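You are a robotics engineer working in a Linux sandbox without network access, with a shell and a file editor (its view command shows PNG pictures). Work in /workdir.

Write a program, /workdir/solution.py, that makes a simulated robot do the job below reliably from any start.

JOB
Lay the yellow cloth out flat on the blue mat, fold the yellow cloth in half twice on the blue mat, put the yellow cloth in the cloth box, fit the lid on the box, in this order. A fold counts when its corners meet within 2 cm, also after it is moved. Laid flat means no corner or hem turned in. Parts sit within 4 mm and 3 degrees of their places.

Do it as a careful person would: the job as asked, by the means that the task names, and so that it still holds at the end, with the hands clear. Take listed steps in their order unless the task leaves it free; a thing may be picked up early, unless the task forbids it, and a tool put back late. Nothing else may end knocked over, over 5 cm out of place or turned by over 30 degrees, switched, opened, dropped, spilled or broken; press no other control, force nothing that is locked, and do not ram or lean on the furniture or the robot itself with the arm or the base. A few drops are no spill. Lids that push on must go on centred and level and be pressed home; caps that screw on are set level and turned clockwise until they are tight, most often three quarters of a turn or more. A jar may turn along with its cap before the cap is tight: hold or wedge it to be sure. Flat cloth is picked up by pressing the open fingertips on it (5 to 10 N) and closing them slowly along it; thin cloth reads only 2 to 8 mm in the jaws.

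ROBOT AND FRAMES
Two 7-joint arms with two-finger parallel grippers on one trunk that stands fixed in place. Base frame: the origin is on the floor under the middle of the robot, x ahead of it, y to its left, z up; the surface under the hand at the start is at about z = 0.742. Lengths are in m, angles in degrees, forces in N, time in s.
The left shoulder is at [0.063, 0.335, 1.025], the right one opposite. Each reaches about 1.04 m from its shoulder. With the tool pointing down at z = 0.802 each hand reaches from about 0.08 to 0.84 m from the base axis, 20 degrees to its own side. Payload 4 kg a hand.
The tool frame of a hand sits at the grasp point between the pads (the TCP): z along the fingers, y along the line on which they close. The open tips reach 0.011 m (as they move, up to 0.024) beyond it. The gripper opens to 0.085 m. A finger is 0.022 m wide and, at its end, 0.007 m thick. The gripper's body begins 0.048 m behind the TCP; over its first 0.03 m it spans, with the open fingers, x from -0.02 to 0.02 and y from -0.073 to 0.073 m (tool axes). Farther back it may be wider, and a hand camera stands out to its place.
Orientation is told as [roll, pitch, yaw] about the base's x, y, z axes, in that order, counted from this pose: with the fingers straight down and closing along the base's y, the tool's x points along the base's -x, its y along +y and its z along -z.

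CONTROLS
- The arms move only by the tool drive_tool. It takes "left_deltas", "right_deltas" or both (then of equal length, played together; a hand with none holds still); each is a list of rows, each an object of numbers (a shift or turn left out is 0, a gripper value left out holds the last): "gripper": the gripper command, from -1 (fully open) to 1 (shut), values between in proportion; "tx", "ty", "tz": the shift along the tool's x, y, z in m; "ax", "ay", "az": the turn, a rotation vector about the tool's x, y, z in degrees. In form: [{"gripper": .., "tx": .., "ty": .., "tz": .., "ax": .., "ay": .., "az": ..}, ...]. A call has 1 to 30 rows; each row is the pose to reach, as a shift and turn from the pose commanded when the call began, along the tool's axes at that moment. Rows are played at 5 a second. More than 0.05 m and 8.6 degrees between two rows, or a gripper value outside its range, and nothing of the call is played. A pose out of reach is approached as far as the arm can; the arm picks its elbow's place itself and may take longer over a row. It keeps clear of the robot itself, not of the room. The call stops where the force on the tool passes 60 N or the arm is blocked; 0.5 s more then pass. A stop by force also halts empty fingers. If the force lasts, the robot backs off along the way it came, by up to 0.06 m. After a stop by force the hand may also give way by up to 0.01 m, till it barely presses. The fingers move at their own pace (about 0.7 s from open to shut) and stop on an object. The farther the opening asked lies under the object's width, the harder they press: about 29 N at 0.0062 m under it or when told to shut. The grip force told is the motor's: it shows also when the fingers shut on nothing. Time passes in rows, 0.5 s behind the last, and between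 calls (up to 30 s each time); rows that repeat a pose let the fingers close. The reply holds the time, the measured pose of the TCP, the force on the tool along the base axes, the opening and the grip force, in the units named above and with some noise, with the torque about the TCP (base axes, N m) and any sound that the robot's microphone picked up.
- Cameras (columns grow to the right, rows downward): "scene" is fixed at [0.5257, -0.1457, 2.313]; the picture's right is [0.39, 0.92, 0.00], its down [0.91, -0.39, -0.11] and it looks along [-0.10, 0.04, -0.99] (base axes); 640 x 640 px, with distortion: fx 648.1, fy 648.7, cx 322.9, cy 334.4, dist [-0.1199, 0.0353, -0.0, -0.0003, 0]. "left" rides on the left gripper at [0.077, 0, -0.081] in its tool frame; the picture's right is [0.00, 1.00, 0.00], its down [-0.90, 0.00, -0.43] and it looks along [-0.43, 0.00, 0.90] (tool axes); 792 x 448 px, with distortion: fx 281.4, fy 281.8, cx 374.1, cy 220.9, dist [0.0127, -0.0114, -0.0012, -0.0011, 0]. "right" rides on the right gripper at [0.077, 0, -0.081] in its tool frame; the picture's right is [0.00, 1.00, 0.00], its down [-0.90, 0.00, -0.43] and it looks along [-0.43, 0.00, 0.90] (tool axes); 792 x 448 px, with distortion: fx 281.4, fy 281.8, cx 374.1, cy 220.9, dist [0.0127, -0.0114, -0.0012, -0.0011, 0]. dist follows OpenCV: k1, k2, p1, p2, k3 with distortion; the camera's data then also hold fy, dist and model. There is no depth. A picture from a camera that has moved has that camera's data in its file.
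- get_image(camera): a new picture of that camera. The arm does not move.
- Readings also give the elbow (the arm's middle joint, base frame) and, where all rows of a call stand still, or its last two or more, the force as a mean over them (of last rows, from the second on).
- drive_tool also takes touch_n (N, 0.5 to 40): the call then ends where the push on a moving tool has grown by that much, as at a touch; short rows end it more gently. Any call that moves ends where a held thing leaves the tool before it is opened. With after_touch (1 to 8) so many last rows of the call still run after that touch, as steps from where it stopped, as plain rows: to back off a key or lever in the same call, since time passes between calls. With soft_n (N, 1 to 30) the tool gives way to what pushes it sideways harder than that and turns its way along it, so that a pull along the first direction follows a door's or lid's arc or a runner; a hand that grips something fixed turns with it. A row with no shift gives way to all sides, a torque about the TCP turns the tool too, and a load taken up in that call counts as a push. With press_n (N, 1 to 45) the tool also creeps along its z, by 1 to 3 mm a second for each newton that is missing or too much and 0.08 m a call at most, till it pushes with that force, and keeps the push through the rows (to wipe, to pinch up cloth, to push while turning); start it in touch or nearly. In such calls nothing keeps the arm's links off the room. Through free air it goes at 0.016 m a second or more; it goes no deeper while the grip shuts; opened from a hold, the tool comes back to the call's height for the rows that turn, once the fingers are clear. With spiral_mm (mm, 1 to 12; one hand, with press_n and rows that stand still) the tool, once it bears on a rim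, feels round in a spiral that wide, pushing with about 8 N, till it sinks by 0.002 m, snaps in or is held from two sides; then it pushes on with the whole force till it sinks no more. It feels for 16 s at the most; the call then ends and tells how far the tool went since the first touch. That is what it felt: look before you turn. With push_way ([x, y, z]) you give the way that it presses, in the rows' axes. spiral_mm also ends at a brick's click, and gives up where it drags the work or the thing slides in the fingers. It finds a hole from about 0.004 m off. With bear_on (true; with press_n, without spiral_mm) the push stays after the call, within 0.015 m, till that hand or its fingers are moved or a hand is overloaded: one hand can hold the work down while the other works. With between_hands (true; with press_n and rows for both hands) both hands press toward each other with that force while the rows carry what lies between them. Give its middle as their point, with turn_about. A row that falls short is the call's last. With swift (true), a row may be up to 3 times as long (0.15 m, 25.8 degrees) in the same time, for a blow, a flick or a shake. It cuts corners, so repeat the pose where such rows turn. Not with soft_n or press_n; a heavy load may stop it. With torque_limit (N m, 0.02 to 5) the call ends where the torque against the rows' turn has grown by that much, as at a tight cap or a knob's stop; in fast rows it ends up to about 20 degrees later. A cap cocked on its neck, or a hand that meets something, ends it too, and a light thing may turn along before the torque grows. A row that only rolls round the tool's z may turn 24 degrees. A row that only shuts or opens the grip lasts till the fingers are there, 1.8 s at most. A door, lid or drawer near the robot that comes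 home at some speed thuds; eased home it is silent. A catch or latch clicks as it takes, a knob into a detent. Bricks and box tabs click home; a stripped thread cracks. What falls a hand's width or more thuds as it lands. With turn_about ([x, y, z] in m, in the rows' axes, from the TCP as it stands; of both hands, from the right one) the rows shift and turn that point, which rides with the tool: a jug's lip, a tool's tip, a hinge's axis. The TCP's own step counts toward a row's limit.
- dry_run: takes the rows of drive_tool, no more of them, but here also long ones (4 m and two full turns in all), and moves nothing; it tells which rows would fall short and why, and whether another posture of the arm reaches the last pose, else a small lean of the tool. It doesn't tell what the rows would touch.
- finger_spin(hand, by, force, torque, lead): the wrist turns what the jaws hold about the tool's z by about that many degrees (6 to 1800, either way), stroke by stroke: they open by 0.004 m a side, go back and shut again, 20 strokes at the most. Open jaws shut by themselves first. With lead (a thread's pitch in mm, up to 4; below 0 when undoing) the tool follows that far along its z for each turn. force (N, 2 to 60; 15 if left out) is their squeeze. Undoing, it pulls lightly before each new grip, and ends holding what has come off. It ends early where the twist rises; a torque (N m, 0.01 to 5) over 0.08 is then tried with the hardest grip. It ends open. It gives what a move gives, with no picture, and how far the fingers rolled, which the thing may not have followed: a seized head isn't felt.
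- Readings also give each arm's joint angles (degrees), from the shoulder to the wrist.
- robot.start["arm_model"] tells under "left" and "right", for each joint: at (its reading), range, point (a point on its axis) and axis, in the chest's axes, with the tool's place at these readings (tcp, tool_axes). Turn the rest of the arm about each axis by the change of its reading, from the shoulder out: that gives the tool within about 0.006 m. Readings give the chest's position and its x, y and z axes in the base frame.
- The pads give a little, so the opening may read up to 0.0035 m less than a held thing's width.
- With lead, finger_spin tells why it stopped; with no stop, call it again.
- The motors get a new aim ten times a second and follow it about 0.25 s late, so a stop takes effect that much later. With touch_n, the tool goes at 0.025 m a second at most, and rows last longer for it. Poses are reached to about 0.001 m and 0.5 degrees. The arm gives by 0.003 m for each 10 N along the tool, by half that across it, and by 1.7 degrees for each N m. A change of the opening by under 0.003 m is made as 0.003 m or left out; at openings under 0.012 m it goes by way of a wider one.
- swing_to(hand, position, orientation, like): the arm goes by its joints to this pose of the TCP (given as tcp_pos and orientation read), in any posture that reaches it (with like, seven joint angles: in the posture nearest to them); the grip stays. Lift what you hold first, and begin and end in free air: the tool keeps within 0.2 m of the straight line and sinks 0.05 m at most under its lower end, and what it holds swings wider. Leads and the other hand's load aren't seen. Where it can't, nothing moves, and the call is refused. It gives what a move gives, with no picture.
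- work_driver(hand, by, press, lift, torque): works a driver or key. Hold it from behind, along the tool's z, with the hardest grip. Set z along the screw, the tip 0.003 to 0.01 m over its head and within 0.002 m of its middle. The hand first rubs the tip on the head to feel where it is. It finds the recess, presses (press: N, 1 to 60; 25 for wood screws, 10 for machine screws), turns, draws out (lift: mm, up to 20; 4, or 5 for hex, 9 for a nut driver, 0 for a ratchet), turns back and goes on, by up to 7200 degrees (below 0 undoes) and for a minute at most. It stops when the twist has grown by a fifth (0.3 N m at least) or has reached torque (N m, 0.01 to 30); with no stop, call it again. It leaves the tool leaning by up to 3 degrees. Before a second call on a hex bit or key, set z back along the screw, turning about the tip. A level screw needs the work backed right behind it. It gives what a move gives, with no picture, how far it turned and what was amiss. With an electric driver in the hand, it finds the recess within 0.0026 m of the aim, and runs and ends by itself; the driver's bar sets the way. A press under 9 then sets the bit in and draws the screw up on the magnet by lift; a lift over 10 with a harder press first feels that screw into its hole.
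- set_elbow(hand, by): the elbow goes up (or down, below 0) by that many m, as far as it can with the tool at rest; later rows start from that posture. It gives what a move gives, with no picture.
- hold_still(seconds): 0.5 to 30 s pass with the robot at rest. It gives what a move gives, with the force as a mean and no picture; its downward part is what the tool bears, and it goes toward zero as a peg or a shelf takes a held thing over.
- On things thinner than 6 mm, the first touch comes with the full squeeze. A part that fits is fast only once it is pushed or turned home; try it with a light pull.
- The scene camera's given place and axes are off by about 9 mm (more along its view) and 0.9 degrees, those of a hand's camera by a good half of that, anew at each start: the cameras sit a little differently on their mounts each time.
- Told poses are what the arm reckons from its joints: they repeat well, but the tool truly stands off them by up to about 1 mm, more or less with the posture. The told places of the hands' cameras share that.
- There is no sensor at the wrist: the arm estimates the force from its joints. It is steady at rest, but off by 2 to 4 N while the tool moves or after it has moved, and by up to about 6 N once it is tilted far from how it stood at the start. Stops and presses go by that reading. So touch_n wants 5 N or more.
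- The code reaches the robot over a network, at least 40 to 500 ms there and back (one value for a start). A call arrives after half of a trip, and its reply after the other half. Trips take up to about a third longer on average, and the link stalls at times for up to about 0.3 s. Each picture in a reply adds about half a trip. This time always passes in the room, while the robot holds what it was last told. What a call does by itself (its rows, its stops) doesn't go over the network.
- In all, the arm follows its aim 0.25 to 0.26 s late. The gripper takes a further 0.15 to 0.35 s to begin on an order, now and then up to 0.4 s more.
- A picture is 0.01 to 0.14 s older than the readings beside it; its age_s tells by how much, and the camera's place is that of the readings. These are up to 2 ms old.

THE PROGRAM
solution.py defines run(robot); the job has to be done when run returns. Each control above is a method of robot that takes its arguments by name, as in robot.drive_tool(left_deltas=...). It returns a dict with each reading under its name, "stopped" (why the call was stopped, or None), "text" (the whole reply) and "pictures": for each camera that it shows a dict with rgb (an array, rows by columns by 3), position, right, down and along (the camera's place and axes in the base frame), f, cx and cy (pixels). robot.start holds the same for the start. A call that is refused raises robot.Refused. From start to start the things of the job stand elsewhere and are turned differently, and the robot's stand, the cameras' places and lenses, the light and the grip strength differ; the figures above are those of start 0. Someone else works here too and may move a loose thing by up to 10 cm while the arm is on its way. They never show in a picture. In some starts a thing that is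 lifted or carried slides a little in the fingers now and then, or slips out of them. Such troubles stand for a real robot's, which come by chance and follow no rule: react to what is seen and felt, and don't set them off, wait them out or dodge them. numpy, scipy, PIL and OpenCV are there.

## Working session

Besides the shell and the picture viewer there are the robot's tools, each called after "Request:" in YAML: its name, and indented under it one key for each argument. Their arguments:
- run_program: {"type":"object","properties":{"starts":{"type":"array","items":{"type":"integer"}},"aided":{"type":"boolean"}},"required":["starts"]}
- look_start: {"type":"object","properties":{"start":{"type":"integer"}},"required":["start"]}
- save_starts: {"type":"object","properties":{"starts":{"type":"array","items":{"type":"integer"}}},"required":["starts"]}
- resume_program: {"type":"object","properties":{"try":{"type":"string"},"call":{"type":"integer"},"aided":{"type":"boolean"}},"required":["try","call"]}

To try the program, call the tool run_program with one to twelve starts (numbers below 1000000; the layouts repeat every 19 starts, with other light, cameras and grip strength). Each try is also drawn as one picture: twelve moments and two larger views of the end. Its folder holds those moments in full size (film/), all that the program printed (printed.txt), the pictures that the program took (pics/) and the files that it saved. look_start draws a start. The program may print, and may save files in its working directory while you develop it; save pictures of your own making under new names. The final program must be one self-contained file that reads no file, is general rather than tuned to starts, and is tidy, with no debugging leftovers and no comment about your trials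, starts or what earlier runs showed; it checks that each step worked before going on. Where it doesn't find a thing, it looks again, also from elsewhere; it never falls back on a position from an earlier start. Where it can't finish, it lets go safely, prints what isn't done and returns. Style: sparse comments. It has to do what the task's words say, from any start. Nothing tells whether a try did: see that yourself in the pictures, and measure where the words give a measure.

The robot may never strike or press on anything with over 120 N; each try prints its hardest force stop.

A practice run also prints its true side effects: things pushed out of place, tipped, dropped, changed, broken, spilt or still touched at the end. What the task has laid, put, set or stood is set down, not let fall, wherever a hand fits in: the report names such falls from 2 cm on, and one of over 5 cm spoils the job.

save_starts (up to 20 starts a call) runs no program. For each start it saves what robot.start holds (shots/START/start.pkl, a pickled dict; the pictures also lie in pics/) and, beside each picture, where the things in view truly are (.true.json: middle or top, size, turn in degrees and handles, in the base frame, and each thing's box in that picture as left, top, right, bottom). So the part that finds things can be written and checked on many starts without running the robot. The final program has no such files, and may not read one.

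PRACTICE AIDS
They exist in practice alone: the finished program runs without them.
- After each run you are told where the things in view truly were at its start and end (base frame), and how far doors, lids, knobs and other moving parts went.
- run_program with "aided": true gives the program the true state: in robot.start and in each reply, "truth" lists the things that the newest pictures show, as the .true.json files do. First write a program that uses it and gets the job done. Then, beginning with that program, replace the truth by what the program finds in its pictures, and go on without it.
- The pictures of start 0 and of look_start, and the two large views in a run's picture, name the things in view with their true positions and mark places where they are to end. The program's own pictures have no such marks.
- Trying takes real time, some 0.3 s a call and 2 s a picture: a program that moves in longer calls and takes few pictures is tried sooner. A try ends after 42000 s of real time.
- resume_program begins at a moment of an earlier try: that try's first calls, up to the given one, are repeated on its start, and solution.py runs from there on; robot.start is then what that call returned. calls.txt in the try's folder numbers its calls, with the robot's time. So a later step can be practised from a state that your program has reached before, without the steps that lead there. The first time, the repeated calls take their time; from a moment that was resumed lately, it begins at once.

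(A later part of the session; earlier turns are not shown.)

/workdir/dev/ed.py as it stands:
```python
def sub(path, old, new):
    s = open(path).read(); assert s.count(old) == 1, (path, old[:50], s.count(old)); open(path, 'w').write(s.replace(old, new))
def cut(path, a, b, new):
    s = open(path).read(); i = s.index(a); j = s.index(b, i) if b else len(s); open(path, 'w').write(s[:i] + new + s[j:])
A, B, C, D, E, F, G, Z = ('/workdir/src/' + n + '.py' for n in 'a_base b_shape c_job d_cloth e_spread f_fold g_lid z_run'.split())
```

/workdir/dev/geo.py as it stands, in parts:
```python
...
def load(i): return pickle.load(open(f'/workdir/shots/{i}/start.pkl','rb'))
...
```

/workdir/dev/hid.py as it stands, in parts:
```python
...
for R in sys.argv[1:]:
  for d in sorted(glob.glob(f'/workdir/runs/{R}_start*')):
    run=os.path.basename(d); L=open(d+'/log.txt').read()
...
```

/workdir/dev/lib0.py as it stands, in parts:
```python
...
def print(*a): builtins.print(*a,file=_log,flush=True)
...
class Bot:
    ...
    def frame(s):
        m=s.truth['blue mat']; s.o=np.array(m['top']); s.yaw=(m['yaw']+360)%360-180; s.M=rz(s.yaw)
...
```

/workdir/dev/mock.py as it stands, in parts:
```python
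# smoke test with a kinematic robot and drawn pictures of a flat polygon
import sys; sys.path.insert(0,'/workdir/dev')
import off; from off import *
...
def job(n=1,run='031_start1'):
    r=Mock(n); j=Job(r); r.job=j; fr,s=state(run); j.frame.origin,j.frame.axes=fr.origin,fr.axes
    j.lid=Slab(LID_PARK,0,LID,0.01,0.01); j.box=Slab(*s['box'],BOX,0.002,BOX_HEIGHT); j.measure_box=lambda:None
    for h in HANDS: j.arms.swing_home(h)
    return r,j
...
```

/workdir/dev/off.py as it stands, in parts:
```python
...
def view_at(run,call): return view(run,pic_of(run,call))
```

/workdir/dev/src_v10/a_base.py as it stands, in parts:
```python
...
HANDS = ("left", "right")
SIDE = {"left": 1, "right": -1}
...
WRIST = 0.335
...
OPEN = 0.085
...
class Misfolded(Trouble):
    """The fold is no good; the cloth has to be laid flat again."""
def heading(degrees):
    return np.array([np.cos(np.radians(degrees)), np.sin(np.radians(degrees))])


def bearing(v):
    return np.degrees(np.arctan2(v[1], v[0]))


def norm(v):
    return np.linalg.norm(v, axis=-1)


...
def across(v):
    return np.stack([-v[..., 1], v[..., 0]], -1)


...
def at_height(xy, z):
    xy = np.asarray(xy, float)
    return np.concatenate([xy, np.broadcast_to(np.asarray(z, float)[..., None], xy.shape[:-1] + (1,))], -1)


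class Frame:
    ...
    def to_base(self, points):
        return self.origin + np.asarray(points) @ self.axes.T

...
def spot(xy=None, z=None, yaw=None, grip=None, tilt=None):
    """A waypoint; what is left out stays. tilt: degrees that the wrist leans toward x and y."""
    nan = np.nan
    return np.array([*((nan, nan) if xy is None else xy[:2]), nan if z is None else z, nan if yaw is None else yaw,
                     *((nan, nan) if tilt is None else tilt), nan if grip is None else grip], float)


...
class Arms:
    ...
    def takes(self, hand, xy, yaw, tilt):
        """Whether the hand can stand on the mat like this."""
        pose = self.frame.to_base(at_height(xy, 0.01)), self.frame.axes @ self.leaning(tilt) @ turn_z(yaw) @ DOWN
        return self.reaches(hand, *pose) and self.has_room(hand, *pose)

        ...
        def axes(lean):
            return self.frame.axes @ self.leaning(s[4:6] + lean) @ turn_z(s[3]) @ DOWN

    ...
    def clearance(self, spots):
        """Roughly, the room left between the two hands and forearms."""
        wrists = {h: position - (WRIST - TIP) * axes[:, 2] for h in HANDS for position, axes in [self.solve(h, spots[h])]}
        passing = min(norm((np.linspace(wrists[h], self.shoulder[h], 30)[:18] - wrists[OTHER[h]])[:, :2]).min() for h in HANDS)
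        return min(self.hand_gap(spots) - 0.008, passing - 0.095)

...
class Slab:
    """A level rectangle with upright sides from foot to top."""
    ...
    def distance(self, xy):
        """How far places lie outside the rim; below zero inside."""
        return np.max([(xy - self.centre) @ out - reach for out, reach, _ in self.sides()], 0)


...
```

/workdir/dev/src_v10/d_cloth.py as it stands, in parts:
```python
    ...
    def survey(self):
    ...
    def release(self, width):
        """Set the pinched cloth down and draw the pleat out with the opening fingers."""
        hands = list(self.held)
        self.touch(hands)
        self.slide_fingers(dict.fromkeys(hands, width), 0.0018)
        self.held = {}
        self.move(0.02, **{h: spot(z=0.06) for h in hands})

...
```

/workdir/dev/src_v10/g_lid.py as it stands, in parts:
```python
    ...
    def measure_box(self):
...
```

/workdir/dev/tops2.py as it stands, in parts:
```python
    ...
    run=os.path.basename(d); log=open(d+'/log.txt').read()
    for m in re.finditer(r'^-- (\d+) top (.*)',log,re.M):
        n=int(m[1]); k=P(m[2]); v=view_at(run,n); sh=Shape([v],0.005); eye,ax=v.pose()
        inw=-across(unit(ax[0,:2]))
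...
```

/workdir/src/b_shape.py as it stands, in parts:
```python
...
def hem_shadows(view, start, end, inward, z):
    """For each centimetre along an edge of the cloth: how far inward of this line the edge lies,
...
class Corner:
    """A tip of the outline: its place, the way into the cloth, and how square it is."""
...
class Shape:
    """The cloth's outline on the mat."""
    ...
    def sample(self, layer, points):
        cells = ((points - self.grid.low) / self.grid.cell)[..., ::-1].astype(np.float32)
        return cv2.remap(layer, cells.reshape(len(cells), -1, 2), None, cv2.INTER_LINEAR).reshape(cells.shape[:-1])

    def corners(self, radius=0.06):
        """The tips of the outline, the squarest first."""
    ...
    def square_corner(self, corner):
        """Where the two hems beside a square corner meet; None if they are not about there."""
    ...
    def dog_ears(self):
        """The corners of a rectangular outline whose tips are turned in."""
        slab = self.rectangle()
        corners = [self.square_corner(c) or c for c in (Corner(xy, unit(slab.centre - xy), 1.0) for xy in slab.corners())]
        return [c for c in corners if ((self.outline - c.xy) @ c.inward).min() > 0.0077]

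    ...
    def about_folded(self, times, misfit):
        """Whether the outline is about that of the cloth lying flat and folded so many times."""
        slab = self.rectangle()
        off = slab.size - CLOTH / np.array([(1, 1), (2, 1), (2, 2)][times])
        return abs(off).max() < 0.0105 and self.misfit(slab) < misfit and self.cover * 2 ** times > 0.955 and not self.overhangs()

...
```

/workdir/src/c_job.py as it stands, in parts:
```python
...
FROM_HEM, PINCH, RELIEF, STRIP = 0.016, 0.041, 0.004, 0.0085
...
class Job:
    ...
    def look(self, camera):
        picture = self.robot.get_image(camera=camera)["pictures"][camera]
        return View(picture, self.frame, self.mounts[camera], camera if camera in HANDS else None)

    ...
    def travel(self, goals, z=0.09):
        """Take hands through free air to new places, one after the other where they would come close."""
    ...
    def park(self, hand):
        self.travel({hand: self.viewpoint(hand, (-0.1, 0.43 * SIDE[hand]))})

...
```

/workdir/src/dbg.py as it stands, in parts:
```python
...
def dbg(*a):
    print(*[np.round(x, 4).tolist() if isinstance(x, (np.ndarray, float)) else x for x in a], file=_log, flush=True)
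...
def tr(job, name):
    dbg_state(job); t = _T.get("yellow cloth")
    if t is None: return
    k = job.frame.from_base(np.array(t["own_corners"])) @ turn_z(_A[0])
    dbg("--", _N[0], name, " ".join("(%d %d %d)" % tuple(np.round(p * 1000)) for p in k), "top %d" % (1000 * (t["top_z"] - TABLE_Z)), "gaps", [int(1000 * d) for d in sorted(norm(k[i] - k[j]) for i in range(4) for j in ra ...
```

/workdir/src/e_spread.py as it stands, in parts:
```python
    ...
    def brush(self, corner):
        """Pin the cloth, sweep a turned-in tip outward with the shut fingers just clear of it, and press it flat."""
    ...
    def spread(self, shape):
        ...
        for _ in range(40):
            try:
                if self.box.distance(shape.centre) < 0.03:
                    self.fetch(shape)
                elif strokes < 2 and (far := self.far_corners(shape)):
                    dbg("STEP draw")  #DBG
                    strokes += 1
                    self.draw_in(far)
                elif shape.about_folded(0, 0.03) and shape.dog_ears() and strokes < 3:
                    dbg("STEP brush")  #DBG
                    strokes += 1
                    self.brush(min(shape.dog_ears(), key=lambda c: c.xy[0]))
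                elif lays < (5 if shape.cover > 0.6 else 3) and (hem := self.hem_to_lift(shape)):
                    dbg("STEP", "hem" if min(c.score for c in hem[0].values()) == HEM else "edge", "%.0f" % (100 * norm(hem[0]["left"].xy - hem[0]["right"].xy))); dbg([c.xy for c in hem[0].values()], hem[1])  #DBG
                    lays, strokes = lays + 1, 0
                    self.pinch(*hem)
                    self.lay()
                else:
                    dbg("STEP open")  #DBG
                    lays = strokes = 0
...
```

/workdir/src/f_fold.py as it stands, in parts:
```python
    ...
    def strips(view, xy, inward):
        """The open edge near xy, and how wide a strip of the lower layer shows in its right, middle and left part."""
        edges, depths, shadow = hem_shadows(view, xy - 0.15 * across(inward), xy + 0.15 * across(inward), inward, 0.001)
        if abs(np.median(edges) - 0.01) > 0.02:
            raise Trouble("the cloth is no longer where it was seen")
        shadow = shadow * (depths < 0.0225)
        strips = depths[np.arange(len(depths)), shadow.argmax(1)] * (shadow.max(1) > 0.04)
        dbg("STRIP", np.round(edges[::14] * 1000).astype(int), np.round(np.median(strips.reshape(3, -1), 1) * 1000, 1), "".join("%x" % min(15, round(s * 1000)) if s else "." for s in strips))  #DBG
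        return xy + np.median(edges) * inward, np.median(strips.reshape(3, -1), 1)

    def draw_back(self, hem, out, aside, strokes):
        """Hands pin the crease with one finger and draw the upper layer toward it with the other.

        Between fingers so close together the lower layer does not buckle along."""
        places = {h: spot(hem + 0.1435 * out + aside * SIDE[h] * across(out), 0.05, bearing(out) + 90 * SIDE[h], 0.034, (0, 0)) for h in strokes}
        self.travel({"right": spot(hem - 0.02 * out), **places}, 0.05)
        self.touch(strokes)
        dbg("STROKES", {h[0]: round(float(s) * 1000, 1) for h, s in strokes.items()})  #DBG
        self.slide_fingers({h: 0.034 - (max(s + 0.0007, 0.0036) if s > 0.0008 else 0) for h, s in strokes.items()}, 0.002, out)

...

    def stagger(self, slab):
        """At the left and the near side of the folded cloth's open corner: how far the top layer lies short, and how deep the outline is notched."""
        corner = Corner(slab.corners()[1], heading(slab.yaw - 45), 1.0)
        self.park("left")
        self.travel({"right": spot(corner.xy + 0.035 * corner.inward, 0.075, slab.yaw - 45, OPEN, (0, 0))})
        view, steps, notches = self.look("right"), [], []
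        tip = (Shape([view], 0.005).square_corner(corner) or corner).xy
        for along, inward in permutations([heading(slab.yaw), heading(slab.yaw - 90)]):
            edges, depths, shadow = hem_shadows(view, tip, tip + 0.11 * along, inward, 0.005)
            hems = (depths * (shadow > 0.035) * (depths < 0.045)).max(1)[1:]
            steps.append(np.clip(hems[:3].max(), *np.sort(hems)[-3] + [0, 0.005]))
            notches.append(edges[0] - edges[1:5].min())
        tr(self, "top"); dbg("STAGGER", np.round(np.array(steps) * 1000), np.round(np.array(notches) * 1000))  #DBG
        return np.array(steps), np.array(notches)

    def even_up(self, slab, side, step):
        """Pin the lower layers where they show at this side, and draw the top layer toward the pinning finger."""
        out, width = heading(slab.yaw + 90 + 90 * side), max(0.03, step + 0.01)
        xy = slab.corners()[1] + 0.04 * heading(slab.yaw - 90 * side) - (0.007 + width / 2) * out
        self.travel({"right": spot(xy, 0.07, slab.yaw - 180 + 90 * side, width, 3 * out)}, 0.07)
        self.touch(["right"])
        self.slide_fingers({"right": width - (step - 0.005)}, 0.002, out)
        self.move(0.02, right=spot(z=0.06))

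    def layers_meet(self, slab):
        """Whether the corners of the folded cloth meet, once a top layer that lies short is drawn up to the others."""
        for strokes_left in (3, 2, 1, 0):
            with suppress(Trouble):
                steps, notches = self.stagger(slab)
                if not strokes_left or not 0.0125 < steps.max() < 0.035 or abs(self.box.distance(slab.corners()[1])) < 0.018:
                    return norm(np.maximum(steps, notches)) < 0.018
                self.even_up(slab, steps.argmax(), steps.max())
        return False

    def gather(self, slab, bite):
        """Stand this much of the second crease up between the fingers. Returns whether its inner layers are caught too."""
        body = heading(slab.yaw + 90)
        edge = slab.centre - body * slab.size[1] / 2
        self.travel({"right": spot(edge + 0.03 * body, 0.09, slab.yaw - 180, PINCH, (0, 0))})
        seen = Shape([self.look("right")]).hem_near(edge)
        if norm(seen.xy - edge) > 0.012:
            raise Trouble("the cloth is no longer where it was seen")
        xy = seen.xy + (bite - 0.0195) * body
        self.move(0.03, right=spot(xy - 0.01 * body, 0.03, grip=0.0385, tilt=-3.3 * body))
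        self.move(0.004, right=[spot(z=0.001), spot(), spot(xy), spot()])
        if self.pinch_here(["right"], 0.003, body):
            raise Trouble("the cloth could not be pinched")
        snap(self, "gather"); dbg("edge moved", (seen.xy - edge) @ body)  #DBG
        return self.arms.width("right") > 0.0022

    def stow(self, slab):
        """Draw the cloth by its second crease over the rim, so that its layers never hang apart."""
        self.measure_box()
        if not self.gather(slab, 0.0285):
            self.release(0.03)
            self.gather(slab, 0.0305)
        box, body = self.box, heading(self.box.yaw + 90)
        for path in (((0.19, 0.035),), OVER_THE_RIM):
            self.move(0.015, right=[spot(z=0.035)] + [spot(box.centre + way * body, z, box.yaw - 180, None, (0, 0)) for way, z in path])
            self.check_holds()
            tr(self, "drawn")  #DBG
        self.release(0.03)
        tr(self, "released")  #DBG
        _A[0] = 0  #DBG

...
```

View /tmp/a.png

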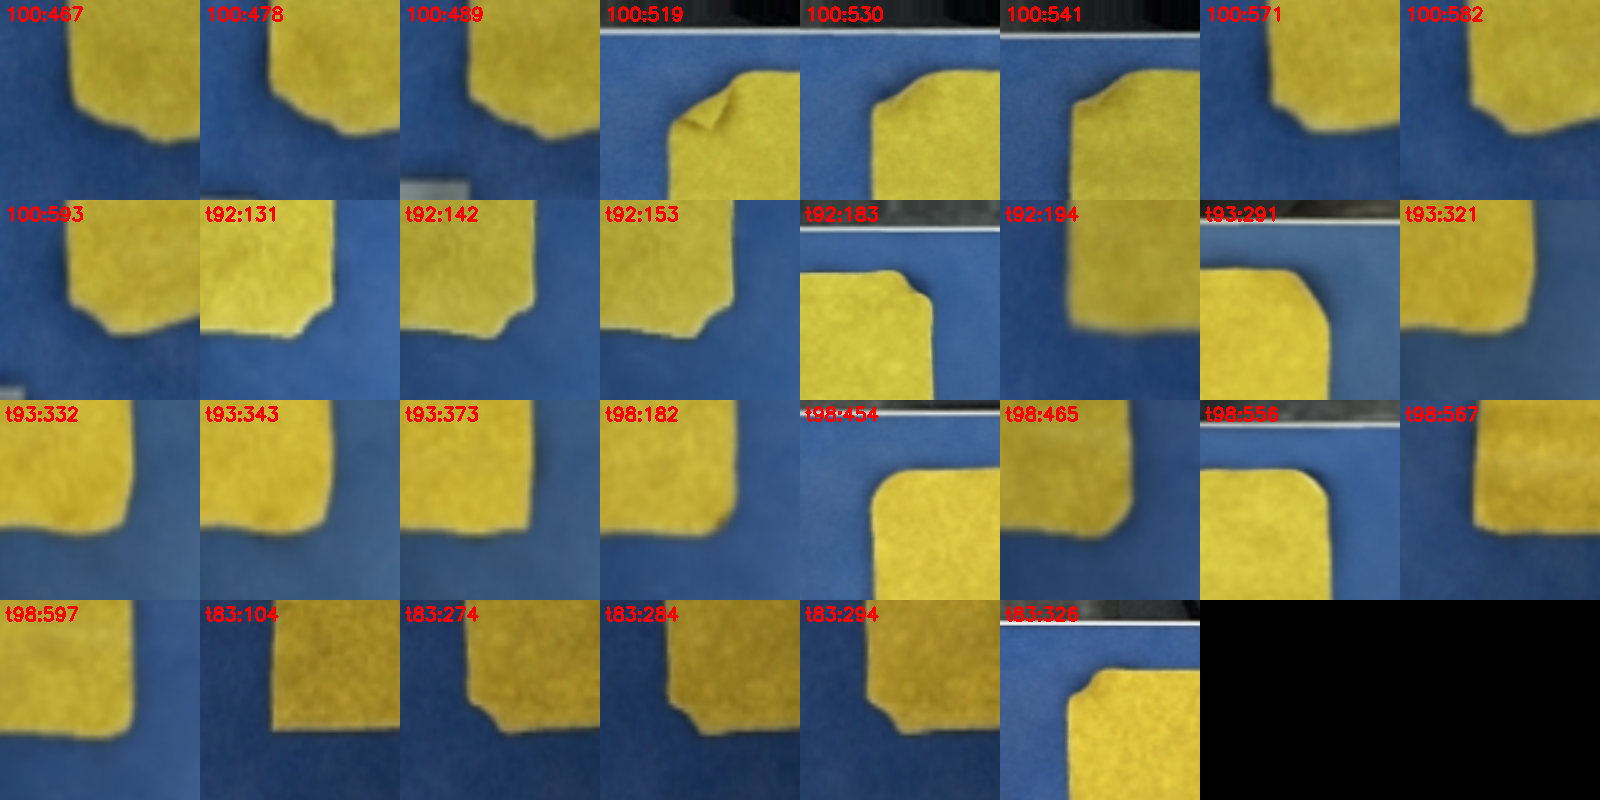

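```bash
cd /workdir && python3 dev/f2t.py 097 | cut -c1-26,75-; python3 dev/f2t.py 098 | cut -c1-26,75-; sed -n '/^-- 133 drag/,/^-- 140 drag/p' runs/102_start101/log.txt | cut -c1-150; for s in 95 101 90; do sed -n '/STEP the first/,/STEP the second/p' runs/102_start$s/log.txt | grep -E "^--|^edge|GRIP|survey" | cut -c1-110; done; python3 - <<'F'
import re,glob,numpy as np
P=lambda l:np.array([[int(x) for x in m.split()] for m in re.findall(r'\((-?\d+ -?\d+ -?\d+)\)',l)])
for d in sorted(glob.glob('/workdir/runs/09[78]_*')+glob.glob('/workdir/runs/102_*')):
    for part in open(d+'/log.txt').read().split('STEP the second fold')[1:]:
        part=part.split('STEP')[0]; ks=[P(l) for l in re.findall(r'^-- \d+ drag (.*)',part,re.M)]
        if len(ks)<2: continue
        o=np.argsort(ks[0][:,1]); mv=ks[-1][:,0]-ks[0][:,0]
        (La,Ua),(Lb,Ub)=sorted(o[:2],key=lambda i:mv[i]),sorted(o[2:],key=lambda i:mv[i])
        print(d.split('start')[1],'n',len(ks)-1,'strip0 R %d L %d'%(ks[0][Ua,0]-ks[0][La,0],ks[0][Ub,0]-ks[0][Lb,0]),'lower moved R %d L %d'%(mv[La],mv[Lb]),end=' | ')
F
```

```text
68:149 y -2  -2 in 15 -18 down (  5  -5)(  6   3)(  4   3) G9 G9 G25 G16
69:181 y  2  -1 in 18 -13 down ( 21  -1)( 13   1)(  4  -3) G21 G21 G19
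70:210 y -3 -12 in 15 -18 down ( 11 -11)( 11   0)(  8 -15) G17 G19 G16 G10
71:215 y -2 -12 in 17 -21    4) down ( 14 -12)( 17   0)( 24  -4) G24 G23 G18 G13 G13
73:146 y  0   1 in 15 -16 down (  3 -15)(  2   1)(  4  -1) G16 G15 G18
74:214 y -1  -2 in 17 -15 down (  7  -8)(  6   1)(  4  -2) G10 G9 G9
76:159 y  8   2 in 19 -13 down ( 11 -13)( -7  -9)(  4  -3) G18 G18 G19
77:156 y  0   2 in 16 -16 down (  1 -13)(  2   3)( 10   2) G17 G16 G15 G13
78:195 y -2  -3 in 14 -18 down (  7  -8)(  7   1)(  9  -1) G10 G11 G6
72:219 y  7  -5 in 14 -17 down (  0 -18)(  4  -1)(  8  -2) G19 G18 G22
80:160 y  0  -2 in 15 -17 down ( -2 -12)( -1   0)(  3  -3) G12 G11 G17
81:153 y  3 -11 in 19 -16 down (  2 -17)(  5  -5)(  2 -11) G17 G16 G13
83:165 y  2  -4 in 14 -19   15) down ( -1 -14)(  7   0)(-13 -12) G23
84:160 y  5  -2 in 15 -17 down (  6 -14)( 10   1)(  7   0) G15 G13 G18
85:146 y  1  -5 in 17 -17 down (  9 -11)( 12  -2)( 10   3) G14 G13 G6
86:151 y  5  -5 in 17 -16    1) down (  8 -11)(  1   1)( 10  -2) G13 G13 G77
87:148 y  2  -5 in 16 -14 down ( 20 -10)(  1  -5)(  9   0) G22 G23 G20
88:219 y  1  -5 in 14 -17 down ( 13  -6)( 11   0)(  3 -11) G14 G16 G17
89:183 y  1   2 in 17 -14 down ( -6 -10)( -3   2)(  2   1) G14 G13 G60
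-- 133 drag (-96 238 1) (-86 -117 1) (-88 -115 1) (-89 238 10) top 10 gaps [2, 11]
LEAN 2
LEAN 2
    #134 t=255.6 r [0.0726, -0.0191, 0.0492] err 0.0011 yaw -57 F [-1.0, -0.3, -0.6] w 0.0338 0.1 q [32, 74, -34, 24, 34, 81, 84] 
    #134 t=255.6 l [-0.0565, 0.1795, 0.0507] err 0.0009 yaw 123 F [-0.9, -1.0, -0.1] w 0.0338 0.1 q [-16, 38, -28, 106, 26, 42, 24] 
    #135 t=256.6 l [-0.0564, 0.1787, 0.0136] err 0.0007 yaw 123 F [0.3, 1.2, 1.2] w 0.0338 0.1 q [-14, 42, -25, 108, 28, 37, 22] 
    #135 t=256.6 r [0.0728, -0.0188, 0.0126] err 0.0015 yaw -57 F [1.6, 1.3, -0.4] w 0.0338 0.0 q [33, 77, -34, 23, 33, 79, 84] 
    #136 t=258.2 l [-0.0561, 0.1792, -0.0001] err 0.0179 yaw 123 F [-0.3, -0.1, 1.5] w 0.0346 0.2 q [-13, 43, -24, 108, 29, 35, 21] stopped in row 5 (
    #137 t=259.9 r [0.0725, -0.0182, 0.0011] err 0.0191 yaw -57 F [0.8, -1.6, 0.5] w 0.0338 0.5 q [33, 78, -33, 24, 33, 78, 84] stopped in row 6 (righ
STROKES {'l': 3.0, 'r': 8.5}
    #138 t=261.5 l [-0.0544, 0.18, 0.0002] err 0.0017 yaw 123 F [-2.0, -0.7, 3.8] w 0.0296 0.7 q [-14, 43, -24, 108, 29, 35, 21] 
    #138 t=261.5 r [0.0758, -0.0163, 0.0014] err 0.0018 yaw -57 F [-0.4, -2.6, 3.0] w 0.0255 0.8 q [33, 78, -33, 23, 33, 78, 84] 
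LEAN 2
LEAN 2
    #139 t=265.6 r [-0.0945, 0.0125, 0.05] err 0.0004 yaw 33 F [-0.6, -0.6, -0.5] w 0.041 0.3 q [26, 55, -46, 82, 54, 50, 132] 
    #139 t=265.6 l [-0.0544, 0.1802, 0.0503] err 0.0003 yaw 123 F [0.5, -0.5, 0.8] w 0.0293 0.0 q [-16, 38, -28, 107, 26, 42, 24] 
STRIP [14, 4, 0] [0.0, 2.3, 5.0] ...........2.33.34.445555.6789
-- 140 drag (-95 236 1) (-80 -118 1) (-81 -117 1) (-86 236 10) top 11 gaps [2, 12]
edge left [0.001, 0.177, -0.175]
edge right [-0.003, 0.179, -0.175]
GRIP 0 l:2.0/11 r:2.0/12
-- 149 pinch (-206 224 1) (115 220 1) (122 -138 1) (-200 -131 1) top 30 gaps []
-- 150 up (0 233 27) (18 210 22) (-55 -130 21) (-52 -117 27) top 199 gaps [14, 29]
-- 151 hang (-183 238 33) (-163 219 25) (-187 -128 27) (-186 -116 33) top 203 gaps [13, 29]
-- 152 down (-116 236 2) (-115 226 1) (-116 -130 1) (-116 -120 2) top 26 gaps [9, 10]
[156] survey cover 0.502 rect 0.180x0.361 yaw 9 misfit 0.010 corners [([-0.088, -0.144], 56, 0.9), ([-0.146, 0
edge left [-0.001, 0.18, -0.178]
edge right [-0.001, 0.18, -0.178]
GRIP 0 l:2.0/36 r:2.0/37
-- 348 pinch (115 -138 1) (115 219 1) (-209 219 3) (-207 -131 9) top 29 gaps []
-- 349 up (-56 -129 21) (13 215 21) (-18 224 20) (-78 -117 22) top 197 gaps [24, 32]
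-- 350 hang (-168 -121 27) (-161 227 24) (-198 233 25) (-201 -115 29) top 202 gaps [33, 38]
-- 351 down (-110 -125 1) (-110 233 1) (-117 234 4) (-117 -116 9) top 25 gaps [7, 13]
[355] survey cover 0.510 rect 0.182x0.357 yaw 9 misfit 0.010 corners [([-0.15, 0.21], -38, 0.85), ([0.083, -0.
edge left [-0.001, 0.179, -0.181]
edge right [-0.003, 0.177, -0.177]
GRIP 0 l:1.9/23 r:1.9/23
-- 116 pinch (117 222 1) (118 -132 1) (-207 -135 1) (-205 220 9) top 29 gaps []
-- 117 up (91 203 21) (-109 -85 23) (-112 -87 22) (72 215 21) top 199 gaps [3, 22]
-- 118 hang (-154 241 26) (-163 -111 27) (-169 -114 26) (-178 239 27) top 203 gaps [6, 24]
-- 119 down (-104 236 1) (-87 -118 1) (-98 -119 1) (-104 236 11) top 26 gaps [10, 10]
[123] survey cover 0.508 rect 0.181x0.359 yaw 33 misfit 0.006 corners [([-0.21, 0.15], -14, 0.82), ([-0.064, 0
edge left [0.0001, 0.1769, -0.1797]
edge right [0.0004, 0.1783, -0.176]
GRIP 0 l:1.9/23 r:1.9/23
-- 408 pinch (115 -135 2) (-201 -131 1) (-200 225 2) (118 217 7) top 31 gaps []
-- 409 up (-101 -94 31) (-106 -87 23) (83 212 24) (95 195 28) top 200 gaps [11, 22]
-- 410 hang (-156 -111 35) (-170 -108 27) (-174 247 31) (-156 238 34) top 205 gaps [16, 19]
-- 411 down (-82 -116 1) (-96 -113 1) (-102 243 2) (-97 235 1) top 27 gaps [9, 13]
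[415] survey cover 0.505 rect 0.181x0.359 yaw 33 misfit 0.011 corners [([-0.208, 0.154], -15, 0.83), ([-0.062,
edge left [0.0015, 0.1798, -0.1782]
edge right [-0.002, 0.18, -0.1797]
GRIP 0 l:1.9/23 r:1.9/23
-- 620 pinch (118 -134 1) (114 218 7) (-205 219 8) (-203 -134 7) top 29 gaps []
edge left [0.0011, 0.1796, -0.1823]
edge right [-0.0013, 0.1779, -0.176]
GRIP 0 l:2.2/26 r:2.2/26
-- 113 pinch (-209 217 1) (-204 -140 2) (120 -133 1) (110 226 1) top 28 gaps []
-- 114 up (30 221 24) (-84 -116 22) (-78 -118 20) (29 220 32) top 198 gaps [7, 8]
-- 115 hang (-179 239 28) (-197 -116 27) (-191 -115 25) (-168 238 36) top 202 gaps [6, 13]
-- 116 down (-119 238 1) (-122 -117 3) (-121 -113 1) (-105 244 1) top 26 gaps [4, 14]
[120] survey cover 0.511 rect 0.183x0.357 yaw 16 misfit 0.014 corners [([0.089, -0.094], 155, 0.82), ([-0.18, 
68 n 2 strip0 R -5 L -14 lower moved R 0 L 0 | 69 n 2 strip0 R -7 L -2 lower moved R 1 L 5 | 70 n 2 strip0 R -1 L 1 lower moved R 2 L 1 | 71 n 2 strip0 R -7 L -5 lower moved R 0 L 1 | 73 n 2 strip0 R -4 L -3 lower moved R 4 L 2 | 74 n 2 strip0 R -1 L -2 lower moved R 1 L 2 | 76 n 1 strip0 R 1 L 3 lower moved R 0 L 0 | 77 n 2 strip0 R -4 L -13 lower moved R 1 L 4 | 78 n 2 strip0 R 2 L -16 lower moved R 1 L 0 | 79 n 2 strip0 R -22 L -11 lower moved R 0 L 0 | 72 n 2 strip0 R 1 L 1 lower moved R 7 L 5 | 75 n 6 strip0 R -12 L -12 lower moved R 6 L 1 | 80 n 3 strip0 R 2 L -16 lower moved R 2 L 1 | 81 n 3 strip0 R -3 L 0 lower moved R 0 L 1 | 83 n 4 strip0 R -8 L -6 lower moved R 1 L 0 | 84 n 3 strip0 R -5 L -4 lower moved R 1 L 1 | 85 n 2 strip0 R -3 L -13 lower moved R 0 L 0 | 86 n 2 strip0 R -3 L -14 lower moved R 1 L 0 | 86 n 2 strip0 R -4 L -6 lower moved R 0 L 1 | 87 n 2 strip0 R -1 L -11 lower moved R 2 L 0 | 88 n 2 strip0 R -1 L -7 lower moved R 6 L 0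 | 89 n 5 strip0 R -10 L -14 lower moved R 0 L 1 | 101 n 6 strip0 R -8 L 0 lower moved R 23 L -2 | 101 n 4 strip0 R -15 L -5 lower moved R 19 L 0 | 90 n 4 strip0 R -1 L -14 lower moved R 0 L 0 | 91 n 3 strip0 R -3 L -15 lower moved R 0 L 1 | 92 n 2 strip0 R -13 L 2 lower moved R 4 L 2 | 93 n 3 strip0 R -13 L -10 lower moved R 1 L 4 | 94 n 2 strip0 R -3 L -17 lower moved R 0 L 0 | 95 n 2 strip0 R 0 L -1 lower moved R 1 L 1 | 95 n 2 strip0 R -7 L -7 lower moved R 4 L 0 | 96 n 3 strip0 R -2 L -9 lower moved R 5 L 0 | 97 n 3 strip0 R 2 L -13 lower moved R 1 L 1 | 98 n 3 strip0 R -8 L -7 lower moved R 1 L 0 | 98 n 2 strip0 R -12 L -13 lower moved R 7 L 8 | 99 n 3 strip0 R -3 L -5 lower moved R 5 L 5 | 
```

```bash
cd /workdir && cat > /tmp/t.py <<'F'
import sys; sys.path.insert(0,'/workdir/dev')
from mock import *
seen={}
for d in sorted(glob.glob('/workdir/runs/09[278]_*')+glob.glob('/workdir/runs/102_*')):
    s=int(d.split('start')[1]); L=open(d+'/log.txt').read()
    if 'STROKES' not in L: continue
    r,j=job(s%19,os.path.basename(d)); part=L[:L.index('STROKES')]; out=[]
    for h in HANDS:
        m=re.findall(r'#\d+ t=\S+ %s (\[.*?\]) err \S+ yaw (\S+)'%h[0],part)[-1]; p=np.array(eval(m[0])); yaw=float(m[1])
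        out.append('%s %s yaw %d reach %.3f'%(h[0],np.round(p[:2],3),yaw,norm(j.frame.to_base(at_height(p[:2],WRIST))-j.arms.shoulder[h])))
    seen[s%19]=(s,np.round(j.frame.origin[:2],3).tolist(),round(bearing(j.frame.axes[:,0])),round(j.middle,3),out)
for k in sorted(seen): print(k,*seen[k])
F
python3 /tmp/t.py; python3 - <<'F'
import json,glob
for s in range(19):
    t=json.load(open(glob.glob(f'/workdir/shots/{s}/pics/*scene*.true.json')[0])); t=t if isinstance(t,list) else t.get('things',t)
    print(s,[(x.get('top'),x.get('yaw')) for x in t if x['name']=='blue mat'],end='; ')
F
```

```text
0 95 [0.455, -0.12] -2 0.041 ['l [0.003 0.175] yaw 99 reach 0.491', 'r [ 0.042 -0.058] yaw -81 reach 0.462']
1 96 [0.555, -0.047] 6 0.041 ['l [-0.014  0.176] yaw 101 reach 0.510', 'r [ 0.031 -0.055] yaw -79 reach 0.586']
2 97 [0.538, -0.013] -1 0.041 ['l [-0.04   0.178] yaw 111 reach 0.476', 'r [ 0.045 -0.042] yaw -69 reach 0.597']
3 98 [0.592, -0.046] -7 0.041 ['l [-0.045  0.181] yaw 117 reach 0.549', 'r [ 0.061 -0.028] yaw -63 reach 0.640']
4 99 [0.572, -0.089] -3 0.042 ['l [-0.03   0.179] yaw 108 reach 0.550', 'r [ 0.042 -0.046] yaw -72 reach 0.585']
5 81 [0.526, 0.081] 7 0.042 ['l [-0.046  0.178] yaw 114 reach 0.413', 'r [ 0.051 -0.037] yaw -66 reach 0.651']
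6 101 [0.567, 0.137] 7 0.041 ['l [-0.06   0.176] yaw 123 reach 0.432', 'r [ 0.07  -0.021] yaw -57 reach 0.740']
7 83 [0.455, -0.073] 3 0.041 ['l [0.007 0.174] yaw 100 reach 0.457', 'r [ 0.048 -0.057] yaw -80 reach 0.492']
8 84 [0.446, 0.025] 3 0.041 ['l [-0.012  0.177] yaw 110 reach 0.393', 'r [ 0.069 -0.044] yaw -70 reach 0.562']
9 85 [0.645, 0.05] 5 0.042 ['l [-0.04   0.181] yaw 118 reach 0.544', 'r [ 0.069 -0.028] yaw -62 reach 0.752']
10 86 [0.46, -0.047] 4 0.042 ['l [0.002 0.173] yaw 99 reach 0.444', 'r [ 0.039 -0.059] yaw -81 reach 0.505']
11 87 [0.531, -0.001] 2 0.041 ['l [-0.03   0.179] yaw 109 reach 0.465', 'r [ 0.046 -0.045] yaw -71 reach 0.599']
12 88 [0.576, 0.045] -2 0.041 ['l [-0.054  0.182] yaw 120 reach 0.485', 'r [ 0.065 -0.022] yaw -60 reach 0.683']
13 89 [0.553, -0.029] -4 0.041 ['l [-0.042  0.178] yaw 114 reach 0.502', 'r [ 0.056 -0.035] yaw -66 reach 0.613']
14 90 [0.544, -0.042] 1 0.042 ['l [-0.028  0.177] yaw 106 reach 0.497', 'r [ 0.036 -0.049] yaw -74 reach 0.581']
15 91 [0.591, 0.091] 6 0.041 ['l [-0.051  0.179] yaw 118 reach 0.470', 'r [ 0.059 -0.029] yaw -62 reach 0.720']
16 92 [0.609, 0.086] 3 0.041 ['l [-0.057  0.176] yaw 121 reach 0.493', 'r [ 0.062 -0.028] yaw -59 reach 0.733']
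17 93 [0.529, -0.013] 4 0.041 ['l [-0.024  0.178] yaw 106 reach 0.470', 'r [ 0.042 -0.049] yaw -74 reach 0.588']
18 94 [0.597, 0.051] 3 0.041 ['l [-0.049  0.179] yaw 116 reach 0.495', 'r [ 0.056 -0.033] yaw -64 reach 0.697']
0 [([0.453, -0.121, 0.742], 178.0)]; 1 [([0.556, -0.048, 0.742], -174.0)]; 2 [([0.538, -0.014, 0.742], 179.0)]; 3 [([0.593, -0.047, 0.742], 173.0)]; 4 [([0.572, -0.089, 0.742], 177.0)]; 5 [([0.526, 0.081, 0.742], -173.0)]; 6 [([0.567, 0.136, 0.742], -173.0)]; 7 [([0.456, -0.074, 0.742], -177.0)]; 8 [([0.446, 0.025, 0.742], -177.0)]; 9 [([0.644, 0.049, 0.742], -175.0)]; 10 [([0.461, -0.048, 0.742], -176.0)]; 11 [([0.531, -0.002, 0.742], -178.0)]; 12 [([0.575, 0.044, 0.742], 178.0)]; 13 [([0.552, -0.031, 0.742], 176.0)]; 14 [([0.543, -0.043, 0.742], -179.0)]; 15 [([0.592, 0.09, 0.742], -174.0)]; 16 [([0.609, 0.085, 0.742], -177.0)]; 17 [([0.529, -0.013, 0.742], -176.0)]; 18 [([0.596, 0.051, 0.742], -177.0)]; 
```

```bash
cd /workdir && python3 - <<'F'
import re,glob,numpy as np
P=lambda l:np.array([[int(x) for x in m.split()] for m in re.findall(r'\((-?\d+ -?\d+ -?\d+)\)',l)])
n=np.linalg.norm
for d in sorted(glob.glob('/workdir/runs/09[278]_*')+glob.glob('/workdir/runs/102_*')):
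    L=open(d+'/log.txt').read()
    for m in re.finditer('STEP the first fold',L):
        pre=L[:m.start()]; part=re.split(r'STEP (open|edge|hem)',L[m.end():])[0]
        k=np.array(eval(re.findall(r'TRUE cloth (\[\[.*\]\])',pre)[-1]))*1000; call=re.findall(r'^\[(\d+)\] survey',pre,re.M)[-1]; t=re.findall(r' t=(\d+)',pre)[-1]
        ks=[P(l) for l in re.findall(r'^-- \d+ drag (.*)',part,re.M)]
        tops=[P(l) for l in re.findall(r'^-- \d+ top (.*)',part,re.M)] or [P(l) for l in re.findall(r'^-- \d+ down (.*)',part,re.M)][1:]
        if len(ks)<2 or not tops: continue
        o=np.argsort(ks[0][:,1]); mv=ks[-1][:,0]-ks[0][:,0]
        (La,Ua),(Lb,Ub)=sorted(o[:2],key=lambda i:mv[i]),sorted(o[2:],key=lambda i:mv[i]); I=[Ua,La,Lb,Ub]
        e=tops[-1]; G=max(n(a-b) for a in e for b in e); A=max(n(e[i]-e[i-1]) for i in range(4)); e0=tops[0]
        if k[:,2].max()>=6 or ks[0][:,2].max()>=8: print(d[14:17],d.split('start')[1],call,t,'flat z',k[I,2].astype(int),'F1 z',ks[0][I,2],'mat G%d'%max(n(a-b) for a in e0 for b in e0),'end z',e[I,2]-e[:,2].min(),'G%d A%d'%(G,A),'brushed' if 'brush' in re.findall(r'STEP (\w+)',pre)[-1] else '')
F
```

```text
092 53 168 322 flat z [1 1 8 3] F1 z [2 1 1 3] mat G20 end z [0 0 0 6] G13 A13 
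092 56 166 303 flat z [ 3  1  1 12] F1 z [ 8  5  2 13] mat G27 end z [ 0  0  5 18] G22 A20 brushed
092 59 131 234 flat z [14 11  1  1] F1 z [17  1  2  3] mat G17 end z [0 2 4 4] G17 A17 brushed
092 63 151 312 flat z [2 2 8 1] F1 z [1 1 1 1] mat G15 end z [0 1 2 3] G6 A4 
092 67 105 210 flat z [1 1 6 5] F1 z [1 1 1 7] mat G18 end z [0 0 2 8] G21 A20 
097 69 137 258 flat z [ 1  1  3 10] F1 z [ 1  1  3 11] mat G21 end z [ 0  1  7 15] G19 A19 
097 78 152 333 flat z [11  1  4  2] F1 z [11  1  1  2] mat G11 end z [0 1 1 6] G6 A6 brushed
098 80 111 217 flat z [10  1  2  4] F1 z [13  3  1  3] mat G11 end z [0 0 5 6] G17 A17 brushed
098 81 105 220 flat z [4 1 1 8] F1 z [5 4 3 9] mat G16 end z [ 0  0  5 11] G13 A11 
098 83 104 220 flat z [10  1  3  1] F1 z [11  2  1  2] mat G23 end z [0 0 1 1] G23 A17 
098 84 112 236 flat z [ 1  1 12  3] F1 z [1 1 1 6] mat G13 end z [0 0 0 7] G18 A18 
098 85 104 195 flat z [ 3  1 16  1] F1 z [3 1 1 1] mat G13 end z [0 1 2 6] G6 A6 
102 101 106 191 flat z [ 1  1  1 10] F1 z [ 1  1  1 11] mat G35 end z [ 0  0  0 11] G35 A35 
102 101 398 826 flat z [1 2 7 2] F1 z [1 1 1 2] mat G41 end z [0 1 0 0] G41 A37 
102 92 194 366 flat z [ 1  1  8 12] F1 z [ 1  1  1 13] mat G22 end z [ 0  0  0 18] G24 A24 brushed
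102 93 373 697 flat z [ 1  2  2 11] F1 z [ 1  1  1 12] mat G18 end z [ 0  0  1 14] G16 A16 
102 95 338 724 flat z [9 2 1 4] F1 z [9 1 1 4] mat G20 end z [0 1 1 5] G24 A21 
102 96 127 288 flat z [6 1 1 1] F1 z [7 1 2 2] mat G15 end z [0 1 3 3] G10 A9 
102 97 142 236 flat z [10  1  1  1] F1 z [11  1  3  2] mat G14 end z [0 1 2 5] G11 A8 brushed
102 98 182 410 flat z [1 1 9 4] F1 z [1 1 1 9] mat G13 end z [0 0 0 7] G13 A10 
```

```bash
cd /workdir && cat > dev/tip.py <<'F'
import sys; sys.path.insert(0,'/workdir/dev')
from off import *
P=lambda l:np.array([[int(x) for x in m.split()] for m in re.findall(r'\((-?\d+ -?\d+ -?\d+)\)',l)])
rows=[]
for R in sys.argv[1:]:
  for d in sorted(glob.glob(f'/workdir/runs/{R}_start*')):
    run=os.path.basename(d); L=open(d+'/log.txt').read()
    for m in re.finditer(r'^-- (\d+) top (.*)\nSTAGGER (.*)',L,re.M):
        k=P(m[2]); G=max(norm(a-b) for a in k for b in k)
        yaw=float(re.findall(r'rect \S+ yaw (\S+)',L[:m.start()])[-1]); v=view_at(run,int(m[1])); sh=Shape([v],0.005); inw=heading(yaw-45)
        c=sh.square_corner(Corner(sh.outline[np.argmin(sh.outline@inw)],inw,1))
        if c is None: continue
        e,dep,s=hem_shadows(v,c.xy-0.003*across(inw),c.xy+0.003*across(inw),inw,0.005)
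        a=((dep+e[0])*(s>0.035)*(dep<0.04)).max()
        off_=np.arange(0,0.045,0.0005); red=v.sample(at_height(c.xy+np.linspace(-0.003,0.003,7)[:,None,None]*across(inw)+off_[:,None]*inw,0.005))[0][...,0].mean(0)
        rise=(red[6:]-red[:-6])/np.median(red); b=(off_[3:-3]*(rise>0.07)).max()
        rows.append((round(b*1000),round(a*1000),'G',round(G),'dz',int(np.ptp(k[:,2])),run[:3],run[9:],m[1],m[3].replace('.0','')))
for r in sorted(rows)[::-1][:48]: print(*r)
F
python3 dev/tip.py 092 097 098 102
```

```text
43 39 G 38 dz 11 092 61 182 [25, 0]
42 40 G 38 dz 6 092 65 199 [27, 0]
37 35 G 31 dz 5 092 67 192 [21, 0]
36 34 G 28 dz 10 102 94 234 [24, 0] [27, 6]
34 30 G 25 dz 5 097 68 185 [22, 4] [22, 8]
34 29 G 35 dz 11 102 101 192 [20, 5] [25, 6]
34 29 G 25 dz 7 092 58 184 [19, 0]
34 0 G 17 dz 1 098 88 252 [2, 3] [0, 1]
32 27 G 24 dz 3 092 54 201 [18, 0]
31 22 G 22 dz 8 092 67 200 [12, 0]
30 27 G 28 dz 16 092 56 226 [0, 17]
28 24 G 20 dz 1 098 87 181 [18, 0] [17, 6]
27 24 G 19 dz 9 097 70 220 [16, 10] [1, 1]
26 24 G 23 dz 18 092 56 256 [6, 11]
25 22 G 23 dz 10 098 72 252 [14, 0] [18, 7]
25 21 G 13 dz 2 097 71 257 [4, 13] [1, 1]
24 22 G 24 dz 18 102 92 272 [0, 12] [1, 2]
24 22 G 19 dz 14 102 93 434 [9, 14] [3, 2]
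24 20 G 18 dz 6 098 80 194 [14, 0] [6, 5]
24 7 G 15 dz 6 097 77 190 [14, 9] [1, 2]
23 18 G 36 dz 11 102 101 200 [12, 6] [24, 6]
22 21 G 22 dz 5 092 57 272 [9, 2]
22 19 G 23 dz 16 092 56 234 [0, 9]
22 19 G 23 dz 5 092 52 136 [6, 13]
22 19 G 22 dz 17 102 92 249 [5, 11] [1, 1]
22 19 G 17 dz 9 102 94 242 [13, 0] [16, 5]
22 0 G 14 dz 2 097 71 265 [5, 9] [1, 0]
21 17 G 17 dz 10 098 81 163 [11, 4] [-1, 1]
20 17 G 18 dz 14 102 93 442 [8, 7] [2, 2]
20 16 G 17 dz 2 092 54 209 [11, 0]
20 16 G 15 dz 9 102 94 250 [12, 0] [2, 3]
20 16 G 13 dz 6 098 85 156 [0, 11] [4, 6]
20 0 G 18 dz 5 092 58 192 [11, 0]
19 17 G 16 dz 14 102 93 465 [7, 9] [2, 2]
18 16 G 13 dz 7 102 98 240 [5, 8] [7, 6]
18 13 G 23 dz 2 098 87 158 [0, 10] [2, 2]
18 12 G 13 dz 11 098 81 187 [7, 0] [-1, 2]
17 0 G 13 dz 7 098 84 171 [0, 11] [3, 3]
17 0 G 13 dz 6 092 53 251 [8, 10]
16 15 G 17 dz 7 097 70 228 [8, 9] [1, 1]
16 15 G 13 dz 9 092 67 168 [0, 9]
16 14 G 22 dz 13 097 69 191 [0, 7] [3, 3]
16 14 G 11 dz 9 102 94 211 [0, 9] [5, 3]
16 14 G 10 dz 7 097 70 252 [5, 9] [1, 0]
16 13 G 14 dz 3 102 99 163 [0, 10] [2, 1]
15 12 G 20 dz 15 097 69 214 [2, 2] [8, 9]
14 11 G 21 dz 5 102 95 391 [9, 8] [2, 1]
13 16 G 24 dz 5 102 95 415 [6, 7] [0, -1]
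```

```bash
cd /workdir && python3 - <<'F'
import sys; sys.path.insert(0,'dev')
from ed import *
cut(F,'    def stagger','    def even_up','''    def stagger(self, slab):
        """How far the top layer lies short at the left and the near side of the folded cloth, and how far its corners are apart."""
        corner = Corner(slab.corners()[1], heading(slab.yaw - 45), 1.0)
        self.park("left")
        self.travel({"right": spot(corner.xy + 0.035 * corner.inward, 0.075, slab.yaw - 45, OPEN, (0, 0))})
        view, steps, notches = self.look("right"), [], []
        tip, aside = (Shape([view], 0.005).square_corner(corner) or corner).xy, 0.003 * across(corner.inward)
        for along, inward in permutations([heading(slab.yaw), heading(slab.yaw - 90)]):
            edges, depths, shadow = hem_shadows(view, tip, tip + 0.11 * along, inward, 0.005)
            hems = (depths * (shadow > 0.035) * (depths < 0.045)).max(1)[1:]
            steps.append(np.clip(hems[:3].max(), *np.sort(hems)[-3] + [0, 0.005]))
            notches.append(edges[0] - edges[1:5].min())
        edges, depths, shadow = hem_shadows(view, tip - aside, tip + aside, corner.inward, 0.005)
        top_tip = ((depths + edges) * (shadow > 0.035) * (depths < 0.04)).max()
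        tr(self, "top"); dbg("STAGGER", np.round(np.array(steps) * 1000), np.round(np.array(notches) * 1000), round(top_tip * 1000))  #DBG
        return np.array(steps), max(top_tip, norm(np.maximum(steps, notches)))

''')
cut(F,'                steps, notches = self.stagger','                self.even_up','''                steps, apart = self.stagger(slab)
                meet = apart < 0.018
                if not (strokes_left and (0.0125 if meet else 0.008) < steps.max() < 0.035 and abs(self.box.distance(slab.corners()[1])) > 0.018):
                    return meet
''')
sub(F,'def gather(self, slab, bite):\n        """Stand this much of the second','def gather(self, slab):\n        """Stand the second')
sub(F,'xy = seen.xy + (bite - 0.0195) * body','xy = seen.xy + 0.0087 * body')
cut(F,'        self.measure_box()\n        if not self.gather','        box, body = self.box','''        self.measure_box()
        if not self.gather(slab):
            self.release(0.03)
            if not self.layers_meet(slab):
                raise Misfolded("the layers have come apart")
            self.gather(slab)
''')
sub(F,'''        self.travel({"right": spot(hem - 0.02 * out), **places}, 0.05)
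''','''        if "right" in places and not self.arms.takes("right", places["right"][:2] + 0.004 * out, 0, np.zeros(2)):
            for h in ("right", "left"):
                self.draw_back(hem, out, aside * SIDE[h], {"left": strokes[h]})
            return
        self.travel({"right": spot(hem - 0.02 * out + min(aside, 0) * across(out)), **places}, 0.05)
''')
sub(F,'if abs(np.median(edges) - 0.01) > 0.02:','if abs(np.median(edges) - 0.01) > 0.02 or abs(np.median(edges[:5] - edges[-5:])) > 0.018:')
sub(E,'''                elif shape.about_folded(0, 0.03) and shape.dog_ears() and strokes < 3:''','''                elif strokes < 3 and shape.about_folded(0, 0.03) and (ears := [c for c in shape.dog_ears() if c.inward[0] > 0 or lays > 3]):''')
sub(E,'self.brush(min(shape.dog_ears(), key=lambda c: c.xy[0]))','self.brush(min(ears, key=lambda c: c.xy[0]))')
F
cat > /tmp/t.py <<'F'
import sys; sys.path.insert(0,'/workdir/dev')
from mock import *
for run,yaw in (('102_start101',33),('098_start85',28),('102_start92',31),('102_start91',28)):
    r,j=job(int(run.split('start')[1])%19,run); out=heading(yaw); hem=np.array([-0.04,0.05])-0.088*out; r.poly=Slab((-0.04,0.05),yaw,(0.178,0.355),0,0).corners(); j.survey()
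    keep=j.arms.play; cl=[]
    def play(track,o):
        cl.append(round(1000*min(j.arms.clearance({**j.arms.at,**{h:track[h][i] for h in track}}) for i in range(len(list(track.values())[0]))))); return keep(track,o)
    j.arms.play=play
    for _ in range(2):
        j.travel({"right": spot(hem + 0.02 * out, 0.05, bearing(out), PINCH, -14 * out), "left": spot()}, 0.05)
        j.draw_back(hem,out,0.118,{'left':0.005,'right':0.005})
    j.travel({"right": spot(hem + 0.02 * out, 0.05, bearing(out), PINCH, -14 * out), "left": spot()}, 0.05); j.draw_back(hem,out,0,{'left':0.004})
    print(run,cl)
F
python3 /tmp/t.py; python3 - <<'F'
import cv2,glob,numpy as np
ims=[]
for f in sorted(glob.glob('/workdir/runs/102_start100/m*survey.jpg'))[:16]+sorted(glob.glob('/workdir/runs/102_start93/m*survey.jpg'))[:12]:
    i=cv2.imread(f); i=cv2.resize(i[:,:i.shape[1]//2],None,fx=0.36,fy=0.36); cv2.putText(i,f.split('/')[-1][:4],(5,20),0,0.7,(0,0,255),2); ims.append(i)
cv2.imwrite('/tmp/a.png',np.vstack([np.hstack(ims[i:i+7]) for i in range(0,len(ims),7)]))
F
```

```text
102_start101 [115, 43, 76, 83, 88, 73, 95, 99, 103, 62, 57, 76, 83, 88, 73, 95, 99, 103, 62, 57, 76, 83, 88]
098_start85 [108, 38, 75, 83, 87, 72, 95, 99, 103, 62, 57, 75, 83, 87, 72, 95, 99, 103, 62, 57, 76, 83, 88]
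102_start92 [112, 41, 76, 83, 88, 73, 95, 99, 103, 62, 57, 76, 83, 88, 73, 95, 99, 103, 62, 57, 76, 83, 88]
102_start91 [108, 38, 76, 83, 88, 73, 95, 99, 103, 62, 57, 76, 83, 88, 73, 95, 99, 103, 62, 57, 76, 83, 88]
```

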